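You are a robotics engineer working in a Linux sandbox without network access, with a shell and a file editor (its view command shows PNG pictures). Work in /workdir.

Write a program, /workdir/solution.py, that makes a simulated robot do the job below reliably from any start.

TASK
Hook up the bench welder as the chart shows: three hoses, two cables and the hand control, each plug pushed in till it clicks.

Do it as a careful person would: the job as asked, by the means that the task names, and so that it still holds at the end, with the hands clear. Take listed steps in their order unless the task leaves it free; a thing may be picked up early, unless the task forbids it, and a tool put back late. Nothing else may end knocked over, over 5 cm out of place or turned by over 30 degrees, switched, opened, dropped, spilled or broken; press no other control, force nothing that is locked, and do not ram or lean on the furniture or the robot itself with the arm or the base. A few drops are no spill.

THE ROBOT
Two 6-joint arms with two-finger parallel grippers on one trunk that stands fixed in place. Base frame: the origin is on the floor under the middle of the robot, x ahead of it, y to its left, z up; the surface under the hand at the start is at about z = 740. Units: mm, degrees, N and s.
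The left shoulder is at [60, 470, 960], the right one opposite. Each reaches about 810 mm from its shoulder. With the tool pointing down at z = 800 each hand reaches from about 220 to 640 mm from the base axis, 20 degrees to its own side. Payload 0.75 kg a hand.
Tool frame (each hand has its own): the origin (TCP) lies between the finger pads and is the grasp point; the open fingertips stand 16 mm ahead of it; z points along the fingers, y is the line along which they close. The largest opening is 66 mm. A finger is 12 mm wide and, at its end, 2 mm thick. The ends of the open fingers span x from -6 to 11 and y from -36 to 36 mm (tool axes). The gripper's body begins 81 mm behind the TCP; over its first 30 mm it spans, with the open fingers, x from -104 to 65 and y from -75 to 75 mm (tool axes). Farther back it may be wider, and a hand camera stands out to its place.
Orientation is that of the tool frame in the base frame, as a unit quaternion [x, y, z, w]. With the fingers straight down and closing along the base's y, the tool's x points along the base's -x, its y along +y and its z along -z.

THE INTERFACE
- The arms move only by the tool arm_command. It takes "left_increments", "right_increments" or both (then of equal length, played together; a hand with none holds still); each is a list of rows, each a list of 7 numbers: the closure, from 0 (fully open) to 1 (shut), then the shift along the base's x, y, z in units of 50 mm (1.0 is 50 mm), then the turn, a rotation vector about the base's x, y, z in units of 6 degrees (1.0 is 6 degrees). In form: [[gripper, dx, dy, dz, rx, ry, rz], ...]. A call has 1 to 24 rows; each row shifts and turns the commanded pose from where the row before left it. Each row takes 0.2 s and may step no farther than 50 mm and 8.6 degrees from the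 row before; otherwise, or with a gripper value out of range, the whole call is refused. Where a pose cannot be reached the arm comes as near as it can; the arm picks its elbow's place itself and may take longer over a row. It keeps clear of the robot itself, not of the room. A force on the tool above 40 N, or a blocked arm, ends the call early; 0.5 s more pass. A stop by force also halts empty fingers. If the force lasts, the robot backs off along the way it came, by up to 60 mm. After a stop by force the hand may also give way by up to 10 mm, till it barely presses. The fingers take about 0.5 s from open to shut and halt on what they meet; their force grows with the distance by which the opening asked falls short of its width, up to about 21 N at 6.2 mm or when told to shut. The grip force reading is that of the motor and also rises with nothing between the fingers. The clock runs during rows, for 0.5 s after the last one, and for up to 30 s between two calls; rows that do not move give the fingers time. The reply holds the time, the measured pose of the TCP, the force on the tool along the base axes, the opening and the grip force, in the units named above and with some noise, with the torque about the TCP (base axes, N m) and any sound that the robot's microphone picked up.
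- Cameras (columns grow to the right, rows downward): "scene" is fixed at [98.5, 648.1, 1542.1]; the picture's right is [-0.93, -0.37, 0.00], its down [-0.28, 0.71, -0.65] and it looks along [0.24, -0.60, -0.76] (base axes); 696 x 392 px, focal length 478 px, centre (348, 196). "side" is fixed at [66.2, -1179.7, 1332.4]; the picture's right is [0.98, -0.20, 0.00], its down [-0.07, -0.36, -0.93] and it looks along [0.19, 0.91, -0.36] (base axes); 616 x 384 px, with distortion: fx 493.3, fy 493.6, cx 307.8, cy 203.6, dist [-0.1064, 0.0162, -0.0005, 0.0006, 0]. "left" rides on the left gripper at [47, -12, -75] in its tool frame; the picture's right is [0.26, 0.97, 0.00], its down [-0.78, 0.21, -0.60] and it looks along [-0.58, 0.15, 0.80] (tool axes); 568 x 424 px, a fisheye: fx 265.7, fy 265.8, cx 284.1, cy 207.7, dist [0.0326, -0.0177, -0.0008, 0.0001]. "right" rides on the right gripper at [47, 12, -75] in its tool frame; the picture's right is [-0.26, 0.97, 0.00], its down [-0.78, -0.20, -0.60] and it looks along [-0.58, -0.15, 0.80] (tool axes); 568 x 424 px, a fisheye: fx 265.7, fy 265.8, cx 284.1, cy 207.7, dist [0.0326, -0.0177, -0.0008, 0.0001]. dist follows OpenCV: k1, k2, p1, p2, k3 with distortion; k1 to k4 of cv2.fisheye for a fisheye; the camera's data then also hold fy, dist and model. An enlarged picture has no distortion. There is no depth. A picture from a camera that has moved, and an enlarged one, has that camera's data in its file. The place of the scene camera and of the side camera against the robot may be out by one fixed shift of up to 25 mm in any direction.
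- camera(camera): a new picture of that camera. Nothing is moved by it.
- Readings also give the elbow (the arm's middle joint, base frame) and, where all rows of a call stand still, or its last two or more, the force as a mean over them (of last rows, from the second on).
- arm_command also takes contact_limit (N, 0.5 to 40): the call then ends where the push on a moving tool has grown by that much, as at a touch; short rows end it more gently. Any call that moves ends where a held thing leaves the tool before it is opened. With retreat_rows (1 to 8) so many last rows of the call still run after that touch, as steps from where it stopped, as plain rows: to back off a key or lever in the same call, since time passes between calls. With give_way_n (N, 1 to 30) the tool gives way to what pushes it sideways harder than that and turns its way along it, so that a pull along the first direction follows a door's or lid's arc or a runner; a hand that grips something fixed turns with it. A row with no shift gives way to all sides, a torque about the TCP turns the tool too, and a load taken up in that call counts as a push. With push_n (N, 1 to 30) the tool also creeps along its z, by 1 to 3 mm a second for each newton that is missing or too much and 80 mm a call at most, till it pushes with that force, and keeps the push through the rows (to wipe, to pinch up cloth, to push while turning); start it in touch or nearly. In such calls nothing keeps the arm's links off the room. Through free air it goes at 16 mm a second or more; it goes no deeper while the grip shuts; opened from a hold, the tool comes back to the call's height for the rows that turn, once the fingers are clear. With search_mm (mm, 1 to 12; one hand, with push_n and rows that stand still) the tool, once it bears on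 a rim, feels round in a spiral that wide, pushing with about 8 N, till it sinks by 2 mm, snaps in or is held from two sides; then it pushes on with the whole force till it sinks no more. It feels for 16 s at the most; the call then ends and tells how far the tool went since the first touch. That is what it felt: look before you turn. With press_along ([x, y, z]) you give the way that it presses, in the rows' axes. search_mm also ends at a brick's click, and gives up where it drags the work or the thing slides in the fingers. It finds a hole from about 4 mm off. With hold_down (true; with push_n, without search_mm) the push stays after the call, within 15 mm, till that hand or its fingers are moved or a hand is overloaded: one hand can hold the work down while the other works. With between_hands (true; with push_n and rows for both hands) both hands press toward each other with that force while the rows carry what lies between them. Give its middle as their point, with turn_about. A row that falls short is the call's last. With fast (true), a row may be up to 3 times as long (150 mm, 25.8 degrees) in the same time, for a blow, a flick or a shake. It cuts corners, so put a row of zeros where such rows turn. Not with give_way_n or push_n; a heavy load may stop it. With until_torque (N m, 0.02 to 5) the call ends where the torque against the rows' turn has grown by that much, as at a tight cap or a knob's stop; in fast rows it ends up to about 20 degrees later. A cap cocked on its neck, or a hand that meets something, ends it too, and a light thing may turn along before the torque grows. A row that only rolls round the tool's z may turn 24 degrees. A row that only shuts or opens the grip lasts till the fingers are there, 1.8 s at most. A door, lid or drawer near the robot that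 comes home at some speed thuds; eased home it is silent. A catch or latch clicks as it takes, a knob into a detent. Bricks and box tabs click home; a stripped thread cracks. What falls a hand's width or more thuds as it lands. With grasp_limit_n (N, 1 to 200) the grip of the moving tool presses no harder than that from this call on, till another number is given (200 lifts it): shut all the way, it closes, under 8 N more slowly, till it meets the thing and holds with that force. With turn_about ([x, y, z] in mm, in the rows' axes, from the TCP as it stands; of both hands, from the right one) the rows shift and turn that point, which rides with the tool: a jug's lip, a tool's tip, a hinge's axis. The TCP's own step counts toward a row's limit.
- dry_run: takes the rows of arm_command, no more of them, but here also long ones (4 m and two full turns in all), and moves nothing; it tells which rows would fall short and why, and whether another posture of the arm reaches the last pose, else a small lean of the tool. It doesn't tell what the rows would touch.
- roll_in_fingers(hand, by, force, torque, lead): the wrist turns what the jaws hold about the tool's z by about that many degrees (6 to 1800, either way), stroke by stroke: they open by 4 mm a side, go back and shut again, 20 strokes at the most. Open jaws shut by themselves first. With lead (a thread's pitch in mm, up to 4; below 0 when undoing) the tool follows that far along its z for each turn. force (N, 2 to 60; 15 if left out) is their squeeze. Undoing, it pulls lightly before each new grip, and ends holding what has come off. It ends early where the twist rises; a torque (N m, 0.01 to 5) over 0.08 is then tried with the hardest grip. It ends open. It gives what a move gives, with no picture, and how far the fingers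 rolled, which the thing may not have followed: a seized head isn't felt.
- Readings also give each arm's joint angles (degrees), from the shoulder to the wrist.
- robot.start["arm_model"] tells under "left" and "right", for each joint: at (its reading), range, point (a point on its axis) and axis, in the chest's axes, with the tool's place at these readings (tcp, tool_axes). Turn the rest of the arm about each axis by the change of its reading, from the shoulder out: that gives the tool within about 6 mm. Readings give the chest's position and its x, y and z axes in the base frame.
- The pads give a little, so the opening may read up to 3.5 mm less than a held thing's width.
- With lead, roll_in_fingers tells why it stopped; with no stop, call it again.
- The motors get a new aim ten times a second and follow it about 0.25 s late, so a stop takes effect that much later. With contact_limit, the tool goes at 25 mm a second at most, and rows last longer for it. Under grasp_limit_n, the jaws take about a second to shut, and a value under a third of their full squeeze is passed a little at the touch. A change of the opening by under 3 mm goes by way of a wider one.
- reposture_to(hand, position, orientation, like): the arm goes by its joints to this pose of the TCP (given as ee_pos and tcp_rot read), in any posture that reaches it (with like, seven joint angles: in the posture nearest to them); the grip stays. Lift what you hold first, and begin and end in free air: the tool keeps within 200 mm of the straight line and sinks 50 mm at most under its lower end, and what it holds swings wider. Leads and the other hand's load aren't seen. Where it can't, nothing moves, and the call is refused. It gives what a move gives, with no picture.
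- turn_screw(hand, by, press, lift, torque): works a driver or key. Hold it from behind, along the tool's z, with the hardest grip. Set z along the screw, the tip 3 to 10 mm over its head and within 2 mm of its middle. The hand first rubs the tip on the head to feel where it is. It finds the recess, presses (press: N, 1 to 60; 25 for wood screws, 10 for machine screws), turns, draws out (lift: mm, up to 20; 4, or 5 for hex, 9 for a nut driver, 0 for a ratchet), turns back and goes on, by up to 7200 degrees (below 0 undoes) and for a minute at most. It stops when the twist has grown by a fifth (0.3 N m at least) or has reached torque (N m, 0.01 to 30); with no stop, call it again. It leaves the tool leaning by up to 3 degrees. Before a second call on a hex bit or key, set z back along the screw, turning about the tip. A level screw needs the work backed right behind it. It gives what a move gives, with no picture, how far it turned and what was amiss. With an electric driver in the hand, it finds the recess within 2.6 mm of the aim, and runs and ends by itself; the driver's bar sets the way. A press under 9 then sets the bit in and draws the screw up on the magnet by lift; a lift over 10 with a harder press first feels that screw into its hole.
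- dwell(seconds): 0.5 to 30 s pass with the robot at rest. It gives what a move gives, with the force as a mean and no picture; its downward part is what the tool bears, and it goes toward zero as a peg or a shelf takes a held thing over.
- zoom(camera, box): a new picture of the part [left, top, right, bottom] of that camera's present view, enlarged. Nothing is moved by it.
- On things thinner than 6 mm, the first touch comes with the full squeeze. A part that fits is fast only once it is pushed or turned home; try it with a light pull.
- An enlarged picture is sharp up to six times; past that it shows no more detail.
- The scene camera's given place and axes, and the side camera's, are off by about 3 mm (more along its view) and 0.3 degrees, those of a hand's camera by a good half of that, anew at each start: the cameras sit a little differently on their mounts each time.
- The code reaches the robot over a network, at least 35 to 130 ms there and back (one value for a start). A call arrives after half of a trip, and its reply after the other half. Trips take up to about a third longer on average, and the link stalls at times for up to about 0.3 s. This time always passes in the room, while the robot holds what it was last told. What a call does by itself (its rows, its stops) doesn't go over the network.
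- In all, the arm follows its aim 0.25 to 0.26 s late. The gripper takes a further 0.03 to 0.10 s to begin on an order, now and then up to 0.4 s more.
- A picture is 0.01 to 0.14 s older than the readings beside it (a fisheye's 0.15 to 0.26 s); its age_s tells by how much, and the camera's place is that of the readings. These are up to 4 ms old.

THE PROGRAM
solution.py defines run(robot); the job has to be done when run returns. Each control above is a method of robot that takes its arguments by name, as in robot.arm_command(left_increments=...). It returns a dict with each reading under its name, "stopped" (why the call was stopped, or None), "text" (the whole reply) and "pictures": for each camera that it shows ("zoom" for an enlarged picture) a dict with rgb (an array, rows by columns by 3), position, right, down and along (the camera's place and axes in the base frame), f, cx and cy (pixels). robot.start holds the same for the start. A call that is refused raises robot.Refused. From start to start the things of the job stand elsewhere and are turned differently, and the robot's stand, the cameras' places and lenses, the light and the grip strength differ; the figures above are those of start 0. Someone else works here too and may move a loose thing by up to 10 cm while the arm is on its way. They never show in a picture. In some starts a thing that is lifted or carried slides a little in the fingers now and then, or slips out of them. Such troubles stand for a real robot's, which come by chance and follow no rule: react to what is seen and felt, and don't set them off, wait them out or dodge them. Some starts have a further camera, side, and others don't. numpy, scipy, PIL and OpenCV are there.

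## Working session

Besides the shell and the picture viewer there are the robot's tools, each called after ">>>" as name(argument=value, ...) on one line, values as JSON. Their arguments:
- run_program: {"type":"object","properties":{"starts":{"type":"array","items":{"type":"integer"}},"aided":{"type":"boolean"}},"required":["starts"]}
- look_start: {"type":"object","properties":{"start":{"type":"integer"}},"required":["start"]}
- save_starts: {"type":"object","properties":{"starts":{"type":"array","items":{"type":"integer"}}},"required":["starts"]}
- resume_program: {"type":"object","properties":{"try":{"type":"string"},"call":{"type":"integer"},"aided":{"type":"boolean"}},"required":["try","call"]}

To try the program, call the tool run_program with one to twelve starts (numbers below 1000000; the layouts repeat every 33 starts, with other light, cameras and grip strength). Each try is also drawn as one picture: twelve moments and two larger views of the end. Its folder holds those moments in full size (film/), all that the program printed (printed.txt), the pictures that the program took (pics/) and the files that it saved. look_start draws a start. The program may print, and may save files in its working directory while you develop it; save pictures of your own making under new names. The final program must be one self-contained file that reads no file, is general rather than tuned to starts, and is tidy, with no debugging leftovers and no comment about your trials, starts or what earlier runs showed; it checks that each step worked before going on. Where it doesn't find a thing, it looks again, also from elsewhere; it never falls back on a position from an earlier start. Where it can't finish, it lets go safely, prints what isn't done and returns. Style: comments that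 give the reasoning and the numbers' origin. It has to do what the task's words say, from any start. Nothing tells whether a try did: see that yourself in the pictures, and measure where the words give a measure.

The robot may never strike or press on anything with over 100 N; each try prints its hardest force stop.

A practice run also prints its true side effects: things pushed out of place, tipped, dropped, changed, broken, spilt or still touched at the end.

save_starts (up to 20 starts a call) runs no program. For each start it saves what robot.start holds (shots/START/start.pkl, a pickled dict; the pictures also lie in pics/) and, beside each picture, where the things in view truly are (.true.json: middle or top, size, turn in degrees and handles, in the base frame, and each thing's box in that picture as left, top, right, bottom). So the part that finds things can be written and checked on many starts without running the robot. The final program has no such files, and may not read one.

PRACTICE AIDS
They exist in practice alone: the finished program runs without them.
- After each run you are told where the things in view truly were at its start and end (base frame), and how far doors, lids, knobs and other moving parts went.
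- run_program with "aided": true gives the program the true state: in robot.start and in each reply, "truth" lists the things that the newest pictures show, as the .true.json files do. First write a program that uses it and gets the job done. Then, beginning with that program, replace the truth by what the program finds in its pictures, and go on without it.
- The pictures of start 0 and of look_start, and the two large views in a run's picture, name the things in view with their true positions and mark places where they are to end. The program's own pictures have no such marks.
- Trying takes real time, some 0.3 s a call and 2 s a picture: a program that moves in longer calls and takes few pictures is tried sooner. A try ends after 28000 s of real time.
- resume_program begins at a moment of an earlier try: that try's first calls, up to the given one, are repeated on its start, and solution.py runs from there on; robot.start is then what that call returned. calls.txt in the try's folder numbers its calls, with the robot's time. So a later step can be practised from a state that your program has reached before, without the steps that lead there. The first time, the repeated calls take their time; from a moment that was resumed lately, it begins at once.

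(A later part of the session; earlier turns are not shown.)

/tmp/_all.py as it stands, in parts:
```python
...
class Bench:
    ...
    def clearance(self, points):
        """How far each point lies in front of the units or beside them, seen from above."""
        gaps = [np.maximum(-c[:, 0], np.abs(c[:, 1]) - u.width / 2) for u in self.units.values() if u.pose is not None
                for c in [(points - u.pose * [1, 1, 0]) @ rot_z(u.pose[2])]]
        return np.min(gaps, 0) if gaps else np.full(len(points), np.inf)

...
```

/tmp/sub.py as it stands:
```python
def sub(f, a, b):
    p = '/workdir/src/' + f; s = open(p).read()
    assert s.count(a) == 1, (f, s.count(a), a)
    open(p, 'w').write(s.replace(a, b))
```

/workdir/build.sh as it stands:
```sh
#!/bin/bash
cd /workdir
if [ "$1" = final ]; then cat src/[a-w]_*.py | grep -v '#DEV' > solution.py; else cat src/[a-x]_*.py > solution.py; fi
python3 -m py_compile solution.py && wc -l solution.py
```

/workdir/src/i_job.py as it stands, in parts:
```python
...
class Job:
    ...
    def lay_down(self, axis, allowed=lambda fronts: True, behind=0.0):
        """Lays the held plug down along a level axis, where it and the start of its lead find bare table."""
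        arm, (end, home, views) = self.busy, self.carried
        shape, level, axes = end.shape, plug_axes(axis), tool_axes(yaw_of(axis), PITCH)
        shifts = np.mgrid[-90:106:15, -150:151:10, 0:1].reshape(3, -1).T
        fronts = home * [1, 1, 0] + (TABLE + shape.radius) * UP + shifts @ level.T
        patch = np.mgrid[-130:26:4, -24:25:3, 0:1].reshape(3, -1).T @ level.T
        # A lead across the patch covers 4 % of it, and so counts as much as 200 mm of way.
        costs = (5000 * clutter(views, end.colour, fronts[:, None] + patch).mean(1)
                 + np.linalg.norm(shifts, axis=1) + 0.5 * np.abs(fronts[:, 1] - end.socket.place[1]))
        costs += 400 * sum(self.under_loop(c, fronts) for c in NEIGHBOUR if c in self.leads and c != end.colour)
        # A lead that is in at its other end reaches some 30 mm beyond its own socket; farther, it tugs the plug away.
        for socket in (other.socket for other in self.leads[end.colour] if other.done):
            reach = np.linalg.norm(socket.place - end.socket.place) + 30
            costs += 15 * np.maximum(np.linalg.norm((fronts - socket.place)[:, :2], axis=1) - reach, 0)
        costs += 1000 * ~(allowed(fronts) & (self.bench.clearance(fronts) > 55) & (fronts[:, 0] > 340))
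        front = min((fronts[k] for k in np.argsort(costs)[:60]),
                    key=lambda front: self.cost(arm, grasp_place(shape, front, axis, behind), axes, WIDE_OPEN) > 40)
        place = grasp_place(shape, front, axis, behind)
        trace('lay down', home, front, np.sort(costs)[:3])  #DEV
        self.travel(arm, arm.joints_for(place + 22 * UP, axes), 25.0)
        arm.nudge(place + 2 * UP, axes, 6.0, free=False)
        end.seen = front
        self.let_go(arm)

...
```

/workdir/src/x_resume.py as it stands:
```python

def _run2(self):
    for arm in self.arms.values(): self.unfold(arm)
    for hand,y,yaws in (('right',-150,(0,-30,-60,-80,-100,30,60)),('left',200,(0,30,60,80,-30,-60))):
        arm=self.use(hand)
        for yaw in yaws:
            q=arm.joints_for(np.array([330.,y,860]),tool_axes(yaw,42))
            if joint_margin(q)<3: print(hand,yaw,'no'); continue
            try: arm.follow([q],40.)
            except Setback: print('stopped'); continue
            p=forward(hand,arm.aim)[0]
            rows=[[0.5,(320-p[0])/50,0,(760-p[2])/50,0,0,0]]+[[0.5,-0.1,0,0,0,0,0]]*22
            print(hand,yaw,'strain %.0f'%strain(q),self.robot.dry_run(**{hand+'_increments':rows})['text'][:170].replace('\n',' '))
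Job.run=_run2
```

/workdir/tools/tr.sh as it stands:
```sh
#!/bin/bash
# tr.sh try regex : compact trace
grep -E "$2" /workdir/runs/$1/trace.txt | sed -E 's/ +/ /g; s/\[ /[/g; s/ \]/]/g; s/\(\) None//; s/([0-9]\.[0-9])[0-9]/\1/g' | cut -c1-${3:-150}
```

```bash
cd /tmp; python3 - <<'E'
from sub import sub
sub('i_job.py','(self.bench.clearance(fronts) > 55)','(self.bench.clearance(fronts) > 46)')
E
cd /workdir; rm src/x_resume.py; ./build.sh; python3 -c "print([(s,s%33) for s in (476,509,575,773,806,839,805,811,816,812,808,798)])"
```

```text
1728 solution.py
[(476, 14), (509, 14), (575, 14), (773, 14), (806, 14), (839, 14), (805, 13), (811, 19), (816, 24), (812, 20), (808, 16), (798, 6)]
```

>>> run_program(starts=[476,509,575,773,806,839,805,811,816,812,808,798])

```text
start 476: the program ran to its end; ended at 704 s after 407 calls; force stops 0; side effects: none; picture: runs/055_start476/film.png
truly, at the start (base frame, mm): blue hose middle [345.0, 208.0, 746.0]; blue plug middle [431.0, 267.0, 748.0], turned -93.0 degrees; blue plug middle [419.0, 141.0, 748.0], turned -91.0 degrees; red hose middle [358.0, 208.0, 744.0]; red plug middle [471.0, 339.0, 748.0], turned -85.0 degrees; red plug middle [484.0, 89.0, 748.0], turned -89.0 degrees; green hose middle [285.0, -37.0, 747.0]; green plug middle [376.0, -7.0, 748.0], turned -108.0 degrees; green plug middle [342.0, -113.0, 747.0], turned -107.0 degrees; black cable middle [330.0, -72.0, 747.0]; black plug middle [455.0, 34.0, 751.0], turned -95.0 degrees; black plug middle [438.0, -197.0, 751.0], turned -95.0 degrees; yellow cable middle [339.0, -355.0, 745.0]; yellow plug middle [441.0, -322.0, 751.0], turned -112.0 degrees; yellow plug middle [389.0, -450.0, 751.0], turned -112.0 degrees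; grey lead middle [319.0, -266.0, 745.0]
truly, at the end (base frame, mm): blue hose middle [426.0, 230.0, 791.0]; blue plug middle [506.0, 295.0, 795.0], turned -90.0 degrees; blue plug middle [506.0, 165.0, 795.0], turned -89.0 degrees; red hose middle [391.0, 231.0, 773.0]; red plug middle [507.0, 357.0, 795.0], turned -90.0 degrees; red plug middle [508.0, 105.0, 795.0], turned -90.0 degrees; green hose middle [430.0, -67.0, 788.0]; green plug middle [507.0, -15.0, 795.0], turned -90.0 degrees; green plug middle [508.0, -128.0, 795.0], turned -91.0 degrees; black cable middle [400.0, -93.0, 788.0]; black plug middle [503.0, 45.0, 795.0], turned -89.0 degrees; black plug middle [503.0, -187.0, 794.0], turned -88.0 degrees; yellow cable middle [421.0, -370.0, 788.0]; yellow plug middle [503.0, -302.0, 795.0], turned -90.0 degrees; yellow plug middle [502.0, -440.0, 795.0], turned -90.0 degrees; grey lead middle [385.0, -274.0, 768.0]
All eleven plugs have clicked and are still in.

start 509: the program ran to its end; ended at 879 s after 514 calls; force stops 0; side effects: none; picture: runs/055_start509/film.png
truly, at the start (base frame, mm): blue hose middle [345.0, 208.0, 746.0]; blue plug middle [431.0, 267.0, 748.0], turned -93.0 degrees; blue plug middle [419.0, 141.0, 748.0], turned -91.0 degrees; red hose middle [358.0, 208.0, 744.0]; red plug middle [470.0, 339.0, 748.0], turned -85.0 degrees; red plug middle [484.0, 89.0, 748.0], turned -89.0 degrees; green hose middle [285.0, -37.0, 747.0]; green plug middle [376.0, -7.0, 748.0], turned -108.0 degrees; green plug middle [342.0, -113.0, 747.0], turned -107.0 degrees; black cable middle [330.0, -72.0, 747.0]; black plug middle [455.0, 34.0, 751.0], turned -95.0 degrees; black plug middle [438.0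, -197.0, 751.0], turned -95.0 degrees; yellow cable middle [339.0, -355.0, 745.0]; yellow plug middle [441.0, -322.0, 751.0], turned -112.0 degrees; yellow plug middle [389.0, -450.0, 751.0], turned -112.0 degrees; grey lead middle [319.0, -266.0, 745.0]
truly, at the end (base frame, mm): blue hose middle [428.0, 230.0, 791.0]; blue plug middle [507.0, 295.0, 795.0], turned -90.0 degrees; blue plug middle [507.0, 165.0, 795.0], turned -90.0 degrees; red hose middle [392.0, 232.0, 772.0]; red plug middle [506.0, 357.0, 795.0], turned -90.0 degrees; red plug middle [507.0, 105.0, 795.0], turned -90.0 degrees; green hose middle [431.0, -71.0, 790.0]; green plug middle [508.0, -15.0, 795.0], turned -90.0 degrees; green plug middle [507.0, -128.0, 795.0], turned -89.0 degrees; black cable middle [387.0, -70.0, 776.0]; black plug middle [503.0, 45.0, 795.0], turned -90.0 degrees; black plug middle [502.0, -186.0, 794.0], turned -90.0 degrees; yellow cable middle [421.0, -370.0, 788.0]; yellow plug middle [503.0, -302.0, 795.0], turned -90.0 degrees; yellow plug middle [502.0, -440.0, 795.0], turned -90.0 degrees; grey lead middle [385.0, -274.0, 768.0]
All eleven plugs have clicked and are still in.

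start 575: the program ran to its end; ended at 727 s after 431 calls; force stops 0; side effects: none; picture: runs/055_start575/film.png
truly, at the start (base frame, mm): blue hose middle [345.0, 208.0, 746.0]; blue plug middle [431.0, 267.0, 748.0], turned -93.0 degrees; blue plug middle [419.0, 141.0, 748.0], turned -91.0 degrees; red hose middle [358.0, 208.0, 744.0]; red plug middle [470.0, 339.0, 748.0], turned -85.0 degrees; red plug middle [484.0, 89.0, 748.0], turned -89.0 degrees; green hose middle [285.0, -37.0, 747.0]; green plug middle [376.0, -7.0, 748.0], turned -108.0 degrees; green plug middle [342.0, -113.0, 747.0], turned -107.0 degrees; black cable middle [330.0, -72.0, 747.0]; black plug middle [455.0, 34.0, 751.0], turned -95.0 degrees; black plug middle [438.0, -197.0, 751.0], turned -95.0 degrees; yellow cable middle [339.0, -355.0, 745.0]; yellow plug middle [441.0, -322.0, 751.0], turned -112.0 degrees; yellow plug middle [389.0, -450.0, 751.0], turned -112.0 degrees; grey lead middle [319.0, -266.0, 745.0]
truly, at the end (base frame, mm): blue hose middle [427.0, 230.0, 791.0]; blue plug middle [507.0, 295.0, 795.0], turned -90.0 degrees; blue plug middle [506.0, 165.0, 795.0], turned -90.0 degrees; red hose middle [392.0, 232.0, 773.0]; red plug middle [507.0, 357.0, 795.0], turned -90.0 degrees; red plug middle [507.0, 105.0, 795.0], turned -90.0 degrees; green hose middle [431.0, -71.0, 790.0]; green plug middle [508.0, -15.0, 795.0], turned -90.0 degrees; green plug middle [507.0, -128.0, 795.0], turned -90.0 degrees; black cable middle [387.0, -70.0, 779.0]; black plug middle [503.0, 45.0, 795.0], turned -90.0 degrees; black plug middle [503.0, -186.0, 795.0], turned -90.0 degrees; yellow cable middle [421.0, -370.0, 788.0]; yellow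 plug middle [503.0, -302.0, 795.0], turned -90.0 degrees; yellow plug middle [503.0, -440.0, 795.0], turned -90.0 degrees; grey lead middle [385.0, -274.0, 768.0]
All eleven plugs have clicked and are still in.

start 773: the program ran to its end; ended at 746 s after 442 calls; force stops 0; side effects: none; picture: runs/055_start773/film.png
truly, at the start (base frame, mm): blue hose middle [345.0, 208.0, 746.0]; blue plug middle [431.0, 267.0, 748.0], turned -93.0 degrees; blue plug middle [419.0, 141.0, 748.0], turned -91.0 degrees; red hose middle [358.0, 208.0, 744.0]; red plug middle [470.0, 339.0, 748.0], turned -85.0 degrees; red plug middle [484.0, 89.0, 748.0], turned -89.0 degrees; green hose middle [285.0, -37.0, 747.0]; green plug middle [376.0, -7.0, 748.0], turned -108.0 degrees; green plug middle [342.0, -113.0, 747.0], turned -107.0 degrees; black cable middle [330.0, -72.0, 747.0]; black plug middle [455.0, 34.0, 751.0], turned -95.0 degrees; black plug middle [438.0, -197.0, 751.0], turned -95.0 degrees; yellow cable middle [339.0, -355.0, 745.0]; yellow plug middle [441.0, -322.0, 751.0], turned -112.0 degrees; yellow plug middle [389.0, -450.0, 751.0], turned -112.0 degrees; grey lead middle [319.0, -266.0, 745.0]
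truly, at the end (base frame, mm): blue hose middle [428.0, 230.0, 790.0]; blue plug middle [508.0, 295.0, 795.0], turned -90.0 degrees; blue plug middle [507.0, 165.0, 795.0], turned -90.0 degrees; red hose middle [391.0, 232.0, 773.0]; red plug middle [507.0, 357.0, 795.0], turned -90.0 degrees; red plug middle [507.0, 105.0, 795.0], turned -91.0 degrees; green hose middle [431.0, -71.0, 788.0]; green plug middle [508.0, -15.0, 795.0], turned -90.0 degrees; green plug middle [508.0, -128.0, 795.0], turned -90.0 degrees; black cable middle [387.0, -71.0, 779.0]; black plug middle [503.0, 45.0, 795.0], turned -90.0 degrees; black plug middle [503.0, -186.0, 795.0], turned -90.0 degrees; yellow cable middle [421.0, -371.0, 788.0]; yellow plug middle [504.0, -302.0, 795.0], turned -90.0 degrees; yellow plug middle [503.0, -440.0, 795.0], turned -90.0 degrees; grey lead middle [385.0, -273.0, 769.0]
All eleven plugs have clicked and are still in.

start 806: the program ran to its end; ended at 792 s after 469 calls; force stops 0; side effects: none; picture: runs/055_start806/film.png
truly, at the start (base frame, mm): blue hose middle [345.0, 208.0, 746.0]; blue plug middle [431.0, 267.0, 748.0], turned -93.0 degrees; blue plug middle [419.0, 141.0, 748.0], turned -91.0 degrees; red hose middle [358.0, 208.0, 744.0]; red plug middle [471.0, 339.0, 748.0], turned -85.0 degrees; red plug middle [484.0, 89.0, 748.0], turned -89.0 degrees; green hose middle [285.0, -37.0, 747.0]; green plug middle [376.0, -7.0, 748.0], turned -108.0 degrees; green plug middle [342.0, -113.0, 747.0], turned -107.0 degrees; black cable middle [330.0, -72.0, 747.0]; black plug middle [455.0, 34.0, 751.0], turned -95.0 degrees; black plug middle [438.0, -197.0, 751.0], turned -95.0 degrees;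 yellow cable middle [339.0, -355.0, 745.0]; yellow plug middle [441.0, -322.0, 751.0], turned -112.0 degrees; yellow plug middle [389.0, -450.0, 751.0], turned -112.0 degrees; grey lead middle [319.0, -266.0, 745.0]
truly, at the end (base frame, mm): blue hose middle [427.0, 230.0, 791.0]; blue plug middle [507.0, 295.0, 795.0], turned -90.0 degrees; blue plug middle [507.0, 165.0, 795.0], turned -90.0 degrees; red hose middle [392.0, 232.0, 773.0]; red plug middle [508.0, 357.0, 795.0], turned -90.0 degrees; red plug middle [507.0, 105.0, 795.0], turned -90.0 degrees; green hose middle [431.0, -71.0, 790.0]; green plug middle [508.0, -15.0, 795.0], turned -90.0 degrees; green plug middle [508.0, -128.0, 795.0], turned -90.0 degrees; black cable middle [387.0, -70.0, 778.0]; black plug middle [503.0, 45.0, 795.0], turned -90.0 degrees; black plug middle [503.0, -186.0, 795.0], turned -90.0 degrees; yellow cable middle [421.0, -370.0, 788.0]; yellow plug middle [503.0, -302.0, 795.0], turned -90.0 degrees; yellow plug middle [502.0, -440.0, 795.0], turned -90.0 degrees; grey lead middle [385.0, -274.0, 769.0]
All eleven plugs have clicked and are still in.

start 839: the program ran to its end; ended at 1057 s after 600 calls; force stops 0; side effects: none; picture: runs/055_start839/film.png
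truly, at the start (base frame, mm): blue hose middle [345.0, 208.0, 746.0]; blue plug middle [431.0, 267.0, 748.0], turned -93.0 degrees; blue plug middle [419.0, 141.0, 748.0], turned -91.0 degrees; red hose middle [358.0, 208.0, 744.0]; red plug middle [470.0, 339.0, 748.0], turned -85.0 degrees; red plug middle [484.0, 89.0, 748.0], turned -89.0 degrees; green hose middle [285.0, -37.0, 747.0]; green plug middle [376.0, -7.0, 748.0], turned -108.0 degrees; green plug middle [342.0, -113.0, 747.0], turned -107.0 degrees; black cable middle [330.0, -72.0, 747.0]; black plug middle [455.0, 34.0, 751.0], turned -95.0 degrees; black plug middle [438.0, -197.0, 751.0], turned -95.0 degrees; yellow cable middle [339.0, -355.0, 745.0]; yellow plug middle [441.0, -322.0, 751.0], turned -112.0 degrees; yellow plug middle [389.0, -450.0, 751.0], turned -112.0 degrees; grey lead middle [319.0, -266.0, 745.0]
truly, at the end (base frame, mm): blue hose middle [427.0, 230.0, 790.0]; blue plug middle [507.0, 295.0, 795.0], turned -90.0 degrees; blue plug middle [507.0, 165.0, 795.0], turned -90.0 degrees; red hose middle [392.0, 232.0, 770.0]; red plug middle [508.0, 357.0, 795.0], turned -90.0 degrees; red plug middle [507.0, 105.0, 794.0], turned -90.0 degrees; green hose middle [432.0, -72.0, 791.0]; green plug middle [508.0, -15.0, 795.0], turned -90.0 degrees; green plug middle [508.0, -128.0, 795.0], turned -90.0 degrees; black cable middle [419.0, -68.0, 784.0]; black plug middle [503.0, 45.0, 795.0], turned -90.0 degrees; black plug middle [502.0, -186.0, 795.0], turned -89.0 degrees; yellow cable middle [422.0, -370.0, 787.0]; yellow plug middle [503.0, -302.0, 795.0], turned -90.0 degrees; yellow plug middle [503.0, -440.0, 795.0], turned -90.0 degrees; grey lead middle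 [384.0, -274.0, 768.0]
All eleven plugs have clicked and are still in.

start 805: the program ran to its end; ended at 713 s after 425 calls; force stops 0; side effects: none; picture: runs/055_start805/film.png
truly, at the start (base frame, mm): blue hose middle [389.0, 258.0, 744.0]; blue plug middle [442.0, 346.0, 748.0], turned -70.0 degrees; blue plug middle [486.0, 224.0, 748.0], turned -70.0 degrees; red hose middle [379.0, 250.0, 744.0]; red plug middle [454.0, 406.0, 748.0], turned -72.0 degrees; red plug middle [530.0, 166.0, 748.0], turned -72.0 degrees; green hose middle [425.0, 79.0, 744.0]; green plug middle [516.0, 107.0, 747.0], turned -109.0 degrees; green plug middle [479.0, 0.0, 747.0], turned -109.0 degrees; black cable middle [333.0, -59.0, 745.0]; black plug middle [431.0, 74.0, 751.0], turned -81.0 degrees; black plug middle [468.0, -154.0, 751.0], turned -81.0 degrees; yellow cable middle [393.0, -351.0, 745.0]; yellow plug middle [468.0, -274.0, 751.0], turned -85.0 degrees; yellow plug middle [481.0, -411.0, 751.0], turned -85.0 degrees; grey lead middle [337.0, -237.0, 745.0]
truly, at the end (base frame, mm): blue hose middle [478.0, 276.0, 791.0]; blue plug middle [560.0, 348.0, 795.0], turned -78.0 degrees; blue plug middle [556.0, 215.0, 795.0], turned -90.0 degrees; red hose middle [435.0, 273.0, 769.0]; red plug middle [545.0, 409.0, 795.0], turned -78.0 degrees; red plug middle [557.0, 155.0, 794.0], turned -90.0 degrees; green hose middle [477.0, -19.0, 790.0]; green plug middle [558.0, 35.0, 795.0], turned -90.0 degrees; green plug middle [550.0, -83.0, 795.0], turned -96.0 degrees; black cable middle [430.0, -14.0, 778.0]; black plug middle [553.0, 95.0, 795.0], turned -91.0 degrees; black plug middle [539.0, -140.0, 795.0], turned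 -97.0 degrees; yellow cable middle [458.0, -323.0, 787.0]; yellow plug middle [524.0, -256.0, 795.0], turned -96.0 degrees; yellow plug middle [553.0, -390.0, 795.0], turned -90.0 degrees; grey lead middle [416.0, -228.0, 768.0]
All eleven plugs have clicked and are still in.

start 811: the program ran to its end; ended at 648 s after 403 calls; force stops 0; side effects: none; picture: runs/055_start811/film.png
truly, at the start (base frame, mm): blue hose middle [390.0, 130.0, 744.0]; blue plug middle [473.0, 193.0, 748.0], turned -90.0 degrees; blue plug middle [467.0, 65.0, 748.0], turned -90.0 degrees; red hose middle [332.0, 221.0, 745.0]; red plug middle [409.0, 370.0, 748.0], turned -74.0 degrees; red plug middle [483.0, 141.0, 748.0], turned -72.0 degrees; green hose middle [326.0, -73.0, 744.0]; green plug middle [405.0, -18.0, 747.0], turned -91.0 degrees; green plug middle [402.0, -131.0, 747.0], turned -91.0 degrees; black cable middle [272.0, -90.0, 744.0]; black plug middle [357.0, 50.0, 751.0], turned -76.0 degrees; black plug middle [414.0, -173.0, 751.0], turned -76.0 degrees; yellow cable middle [353.0, -357.0, 745.0]; yellow plug middle [441.0, -295.0, 751.0], turned -95.0 degrees; yellow plug middle [429.0, -433.0, 751.0], turned -95.0 degrees; grey lead middle [296.0, -264.0, 745.0]
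truly, at the end (base frame, mm): blue hose middle [434.0, 237.0, 791.0]; blue plug middle [517.0, 303.0, 795.0], turned -92.0 degrees; blue plug middle [508.0, 165.0, 795.0], turned -90.0 degrees; red hose middle [400.0, 238.0, 773.0]; red plug middle [519.0, 365.0, 795.0], turned -92.0 degrees; red plug middle [508.0, 105.0, 795.0], turned -90.0 degrees; green hose middle [420.0, -69.0, 791.0]; green plug middle [508.0, -15.0, 795.0], turned -90.0 degrees; green plug middle [483.0, -133.0, 795.0], turned -90.0 degrees; black cable middle [376.0, -69.0, 779.0]; black plug middle [503.0, 45.0, 795.0], turned -90.0 degrees; black plug middle [479.0, -192.0, 795.0], turned -90.0 degrees; yellow cable middle [409.0, -377.0, 788.0]; yellow plug middle [479.0, -307.0, 795.0], turned -90.0 degrees; yellow plug middle [503.0, -440.0, 795.0], turned -90.0 degrees; grey lead middle [360.0, -276.0, 768.0]
All eleven plugs have clicked and are still in.

start 816: the program ran to its end; ended at 820 s after 490 calls; force stops 0; side effects: none; picture: runs/055_start816/film.png
truly, at the start (base frame, mm): blue hose middle [247.0, 229.0, 749.0]; blue plug middle [307.0, 304.0, 748.0], turned -79.0 degrees; blue plug middle [338.0, 213.0, 749.0], turned -58.0 degrees; red hose middle [263.0, 297.0, 744.0]; red plug middle [347.0, 450.0, 748.0], turned -73.0 degrees; red plug middle [408.0, 205.0, 748.0], turned -75.0 degrees; green hose middle [280.0, 88.0, 744.0]; green plug middle [368.0, 128.0, 747.0], turned -101.0 degrees; green plug middle [344.0, 17.0, 747.0], turned -102.0 degrees; black cable middle [288.0, -50.0, 746.0]; black plug middle [400.0, 78.0, 751.0], turned -81.0 degrees; black plug middle [410.0, -148.0, 751.0], turned -80.0 degrees; yellow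 cable middle [252.0, -316.0, 745.0]; yellow plug middle [310.0, -238.0, 751.0], turned -92.0 degrees; yellow plug middle [306.0, -376.0, 751.0], turned -91.0 degrees; grey lead middle [290.0, -214.0, 745.0]
truly, at the end (base frame, mm): blue hose middle [390.0, 269.0, 797.0]; blue plug middle [479.0, 342.0, 795.0], turned -75.0 degrees; blue plug middle [457.0, 215.0, 795.0], turned -91.0 degrees; red hose middle [343.0, 270.0, 768.0]; red plug middle [464.0, 402.0, 795.0], turned -76.0 degrees; red plug middle [457.0, 155.0, 794.0], turned -89.0 degrees; green hose middle [381.0, -21.0, 790.0]; green plug middle [458.0, 35.0, 795.0], turned -90.0 degrees; green plug middle [458.0, -78.0, 795.0], turned -90.0 degrees; black cable middle [337.0, -20.0, 779.0]; black plug middle [453.0, 95.0, 795.0], turned -90.0 degrees; black plug middle [453.0, -136.0, 795.0], turned -90.0 degrees; yellow cable middle [397.0, -330.0, 789.0]; yellow plug middle [453.0, -252.0, 795.0], turned -91.0 degrees; yellow plug middle [452.0, -390.0, 795.0], turned -90.0 degrees; grey lead middle [335.0, -220.0, 768.0]
All eleven plugs have clicked and are still in.

start 812: the program ran to its end; ended at 653 s after 411 calls; force stops 0; side effects: none; picture: runs/055_start812/film.png
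truly, at the start (base frame, mm): blue hose middle [371.0, 443.0, 744.0]; blue plug middle [451.0, 508.0, 748.0], turned -90.0 degrees; blue plug middle [450.0, 378.0, 748.0], turned -90.0 degrees; red hose middle [333.0, 420.0, 744.0]; red plug middle [441.0, 554.0, 748.0], turned -86.0 degrees; red plug middle [460.0, 303.0, 748.0], turned -86.0 degrees; green hose middle [376.0, 50.0, 750.0]; green plug middle [425.0, 135.0, 747.0], turned -68.0 degrees; green plug middle [467.0, 31.0, 747.0], turned -68.0 degrees; black cable middle [274.0, 149.0, 745.0]; black plug middle [402.0, 253.0, 751.0], turned -95.0 degrees; black plug middle [381.0, 23.0, 751.0], turned -95.0 degrees; yellow cable middle [289.0, -165.0, 746.0]; yellow plug middle [353.0, -90.0, 751.0], turned -96.0 degrees; yellow plug middle [339.0, -227.0, 751.0], turned -95.0 degrees; grey lead middle [316.0, -73.0, 745.0]
truly, at the end (base frame, mm): blue hose middle [426.0, 419.0, 790.0]; blue plug middle [508.0, 483.0, 795.0], turned -82.0 degrees; blue plug middle [507.0, 365.0, 795.0], turned -90.0 degrees; red hose middle [385.0, 418.0, 770.0]; red plug middle [499.0, 544.0, 795.0], turned -82.0 degrees; red plug middle [508.0, 305.0, 795.0], turned -90.0 degrees; green hose middle [431.0, 124.0, 796.0]; green plug middle [507.0, 185.0, 795.0], turned -90.0 degrees; green plug middle [509.0, 73.0, 795.0], turned -88.0 degrees; black cable middle [387.0, 129.0, 780.0]; black plug middle [504.0, 245.0, 795.0], turned -90.0 degrees; black plug middle [505.0, 15.0, 795.0], turned -89.0 degrees; yellow cable middle [449.0, -181.0, 790.0]; yellow plug middle [508.0, -101.0, 795.0], turned -89.0 degrees; yellow plug middle [503.0, -240.0, 795.0], turned -89.0 degrees; grey lead middle [388.0, -77.0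, 768.0]
All eleven plugs have clicked and are still in.

start 808: the program ran to its end; ended at 651 s after 392 calls; force stops 0; side effects: none; picture: runs/055_start808/film.png
truly, at the start (base frame, mm): blue hose middle [291.0, 257.0, 744.0]; blue plug middle [352.0, 340.0, 748.0], turned -75.0 degrees; blue plug middle [385.0, 214.0, 748.0], turned -75.0 degrees; red hose middle [267.0, 290.0, 744.0]; red plug middle [382.0, 418.0, 748.0], turned -89.0 degrees; red plug middle [387.0, 166.0, 748.0], turned -89.0 degrees; green hose middle [373.0, 65.0, 754.0]; green plug middle [459.0, 105.0, 747.0], turned -102.0 degrees; green plug middle [435.0, -6.0, 747.0], turned -102.0 degrees; black cable middle [265.0, -26.0, 744.0]; black plug middle [374.0, 98.0, 751.0], turned -86.0 degrees; black plug middle [391.0, -133.0, 751.0], turned -86.0 degrees; yellow cable middle [323.0, -303.0, 745.0]; yellow plug middle [429.0, -287.0, 751.0], turned -122.0 degrees; yellow plug middle [357.0, -404.0, 751.0], turned -122.0 degrees; grey lead middle [292.0, -203.0, 745.0]
truly, at the end (base frame, mm): blue hose middle [417.0, 271.0, 791.0]; blue plug middle [487.0, 347.0, 795.0], turned -78.0 degrees; blue plug middle [507.0, 215.0, 795.0], turned -90.0 degrees; red hose middle [376.0, 269.0, 770.0]; red plug middle [475.0, 408.0, 795.0], turned -78.0 degrees; red plug middle [508.0, 155.0, 795.0], turned -90.0 degrees; green hose middle [442.0, -23.0, 801.0]; green plug middle [508.0, 35.0, 795.0], turned -90.0 degrees; green plug middle [527.0, -82.0, 795.0], turned -99.0 degrees; black cable middle [391.0, -16.0, 777.0]; black plug middle [503.0, 95.0, 795.0], turned -90.0 degrees; black plug middle [513.0, -138.0, 795.0], turned -99.0 degrees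; yellow cable middle [418.0, -316.0, 788.0]; yellow plug middle [494.0, -253.0, 795.0], turned -99.0 degrees; yellow plug middle [503.0, -390.0, 795.0], turned -90.0 degrees; grey lead middle [384.0, -215.0, 768.0]
All eleven plugs have clicked and are still in.

start 798: the program ran to its end; ended at 710 s after 400 calls; force stops 0; side effects: none; picture: runs/055_start798/film.png
truly, at the start (base frame, mm): blue hose middle [281.0, 292.0, 744.0]; blue plug middle [338.0, 378.0, 748.0], turned -73.0 degrees; blue plug middle [377.0, 254.0, 748.0], turned -73.0 degrees; red hose middle [280.0, 326.0, 744.0]; red plug middle [386.0, 462.0, 748.0], turned -85.0 degrees; red plug middle [409.0, 211.0, 748.0], turned -85.0 degrees; green hose middle [338.0, 72.0, 744.0]; green plug middle [428.0, 104.0, 747.0], turned -106.0 degrees; green plug middle [397.0, -4.0, 747.0], turned -106.0 degrees; black cable middle [337.0, 56.0, 744.0]; black plug middle [457.0, 168.0, 751.0], turned -91.0 degrees; black plug middle [452.0, -63.0, 751.0], turned -91.0 degrees; yellow cable middle [300.0, -202.0, 747.0]; yellow plug middle [361.0, -112.0, 751.0], turned -88.0 degrees; yellow plug middle [366.0, -250.0, 751.0], turned -88.0 degrees; grey lead middle [329.0, -161.0, 745.0]
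truly, at the end (base frame, mm): blue hose middle [469.0, 323.0, 790.0]; blue plug middle [583.0, 372.0, 795.0], turned -72.0 degrees; blue plug middle [507.0, 265.0, 795.0], turned -90.0 degrees; red hose middle [416.0, 314.0, 768.0]; red plug middle [561.0, 429.0, 795.0], turned -70.0 degrees; red plug middle [507.0, 205.0, 795.0], turned -90.0 degrees; green hose middle [433.0, 30.0, 791.0]; green plug middle [508.0, 85.0, 795.0], turned -90.0 degrees; green plug middle [513.0, -31.0, 795.0], turned -96.0 degrees; black cable middle [386.0, 34.0, 778.0]; black plug middle [503.0, 145.0, 795.0], turned -90.0 degrees; black plug middle [502.0, -88.0, 794.0], turned -96.0 degrees; yellow cable middle [431.0, -287.0, 789.0]; yellow plug middle [489.0, -203.0, 795.0], turned -96.0 degrees; yellow plug middle [503.0, -340.0, 795.0], turned -90.0 degrees; grey lead middle [377.0, -166.0, 768.0]
All eleven plugs have clicked and are still in.
```

```bash
cd /workdir; for s in 476 509 575 773 806 839 805 811 816 812 808 798; do echo "--- $s"; tools/tr.sh 055_start$s 'SETBACK|OVER|ROLL|DRAWN|close green \[[23][0-389]|lay down|Error|EVENT.*(pop|thud|stopped|force|outside)' 100; done
```

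```text
--- 476
c159 p36 close green [380.3 -15.5 745.4] -18.5 -5.5 support 0.7
c218 p46 plan 45.2 left 0 0 ROLL -16
c226 p47 DRAWN OUT
c279 p56 OVER grey REMOTE [445.0 -285.2 747.7] -310.0 1.0
c290 p58 lay down [444.6 -285.0 747.4] [445.1 -225.0 748.8] [71.5 73.3 75.8]
--- 509
c205 p45 OVER black MINUS [464.7 -219.8 747.9] -148.4 -1.0
c216 p47 lay down [465.0 -218.9 749.3] [390.2 -198.1 750.8] [80.6 82.7 83.7]
c234 p49 SETBACK the fingers do not hold the plug
c237 p49 SETBACK in recovery the arm was stopped
c240 p49 SETBACK in recovery the arm was stopped
c243 p49 SETBACK in recovery the arm was stopped
c246 p49 SETBACK in recovery the arm was stopped
c249 p49 SETBACK in recovery the arm was stopped
c257 p51 SETBACK the plug lies out of reach
c261 p53 SETBACK the plug lies out of reach
c265 p55 SETBACK the plug lies out of reach
--- 575
c209 p51 OVER black MINUS [467.1 -216.8 746.9] -146.0 -1.0
c220 p53 lay down [463.6 -216.1 748.5] [463.7 -186.1 750.8] [53.6 64.7 67.1]
--- 773
c158 p36 close green [380.3 -15.4 745.4] -18.1 -6.0 support 0.8
c191 p43 OVER black MINUS [462.1 -217.7 748.6] -145.1 -1.0
c202 p45 lay down [461.8 -217.2 749.8] [447.2 -187.0 750.8] [43.5 62.5 65.4]
c256 p54 SETBACK the plug lies badly in the fingers
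c258 p54 lay down [495.1 35.4 749.1] [450.1 36. 750.8] [46.3 55.0 60.6]
--- 806
c159 p36 close green [381.0 -15.8 745.5] -17.9 -6.1 support 0.7
c199 p44 OVER black MINUS [464.5 -217.6 752.9] -146.8 -1.0
c210 p46 lay down [461.4 -216.5 749.9] [401.6 -195.8 750.8] [65.3 67.9 77.5]
c218 p47 SETBACK the plug lies out of reach
c222 p49 SETBACK the plug lies out of reach
c226 p51 SETBACK the plug lies out of reach
c230 p53 SETBACK the plug lies out of reach
--- 839
c161 p36 close green [382.3 -17.5 745.2] -18.5 -5.8 support 0.7
c193 p43 OVER black MINUS [462.7 -217.2 748.5] -147.0 -1.0
c204 p45 lay down [462.4 -217.2 749.4] [447.8 -187.0 750.8] [59.1 63.0 65.0]
c205 p45 EVENT None stopped in row 1 (right hand): the held thing left the tool; the commanded pose 
c205 p45 SETBACK the arm was stopped
c231 p52 SETBACK the plug lies badly in the fingers
c233 p52 lay down [332.1 -144.8 747.2] [378.6 -35.4 747.3] [365.7 375.1 377.6]
c278 p67 SETBACK the plug lies badly in the fingers
c280 p67 lay down [381.1 -123.0 745.8] [457.2 -44.0 747.3] [155.1 167.6 180.4]
c302 p71 SETBACK the socket does not show
c304 p71 lay down [443.7 -80.2 746.4] [458.2 -120.4 747.3] [50.9 52.0 56.7]
c519 p119 DRAWN OUT
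c523 p120 SETBACK the plug lies badly in the fingers
c525 p120 lay down [441.2 -200.0 749.0] [458.2 -50.2 747.3] [381.6 442.1 455.7]
--- 805
c151 p33 OVER black POWER [451.3 80.4 748.8] 127.3 1.0
c162 p35 lay down [449.7 79.4 749.7] [389.4 169.1 750.8] [166.9 167.2 183.1]
--- 811
c35 p13 OVER red HOT [481.5 148.8 747.0] 66.1 -1.0
c46 p15 lay down [482.6 146.2 747.6] [453.4 16.0 747.8] [209.7 225.9 228.1]
--- 816
c45 p14 EVENT None stopped in row 3 (left hand): the held thing left the tool; the commanded pose is
c45 p14 SETBACK the arm was stopped
c92 p23 OVER red HOT [418.9 207.9 746.0] 341.2 -1.0
c102 p25 DRAWN OUT
c104 p25 lay down [416.2 207.1 746.4] [416.2 167.1 747.8] [46.8 51.6 65.6]
c124 p29 SETBACK the fingers do not hold the plug
c219 p47 OVER black POWER [415.3 81.0 746.6] 137.8 1.0
c230 p49 lay down [412.2 79.8 749.0] [352.2 169.9 750.8] [556.8 685.3 785.5]
c271 p56 OVER black MINUS [376.0 -103.6 748.0] -77.7 -1.0
c282 p58 lay down [373.6 -102.3 749.7] [373.7 -132.3 750.8] [32.4 35.9 36.0]
--- 812
c43 p13 EVENT None stopped in row 8 (left hand): the held thing left the tool; the commanded pose is
c43 p13 SETBACK the arm was stopped
--- 808
--- 798
c73 p20 SETBACK the hand came down on something
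```

```bash
cd /workdir && ls && ls src && wc -l src/* && cat build.sh
```

```text
__pycache__
build.sh
pics
runs
shots
solution.py
src
src_034
start0
tools
v
xlib.py
a_kin.py
b_arm.py
c_view.py
d_ring.py
e_bench.py
f_plug.py
g_find.py
h_hold.py
i_job.py
x_dev.py
  135 src/a_kin.py
  197 src/b_arm.py
   79 src/c_view.py
  139 src/d_ring.py
  152 src/e_bench.py
  129 src/f_plug.py
  155 src/g_find.py
  140 src/h_hold.py
  533 src/i_job.py
   69 src/x_dev.py
 1728 total
#!/bin/bash
cd /workdir
if [ "$1" = final ]; then cat src/[a-w]_*.py | grep -v '#DEV' > solution.py; else cat src/[a-x]_*.py > solution.py; fi
python3 -m py_compile solution.py && wc -l solution.py
```

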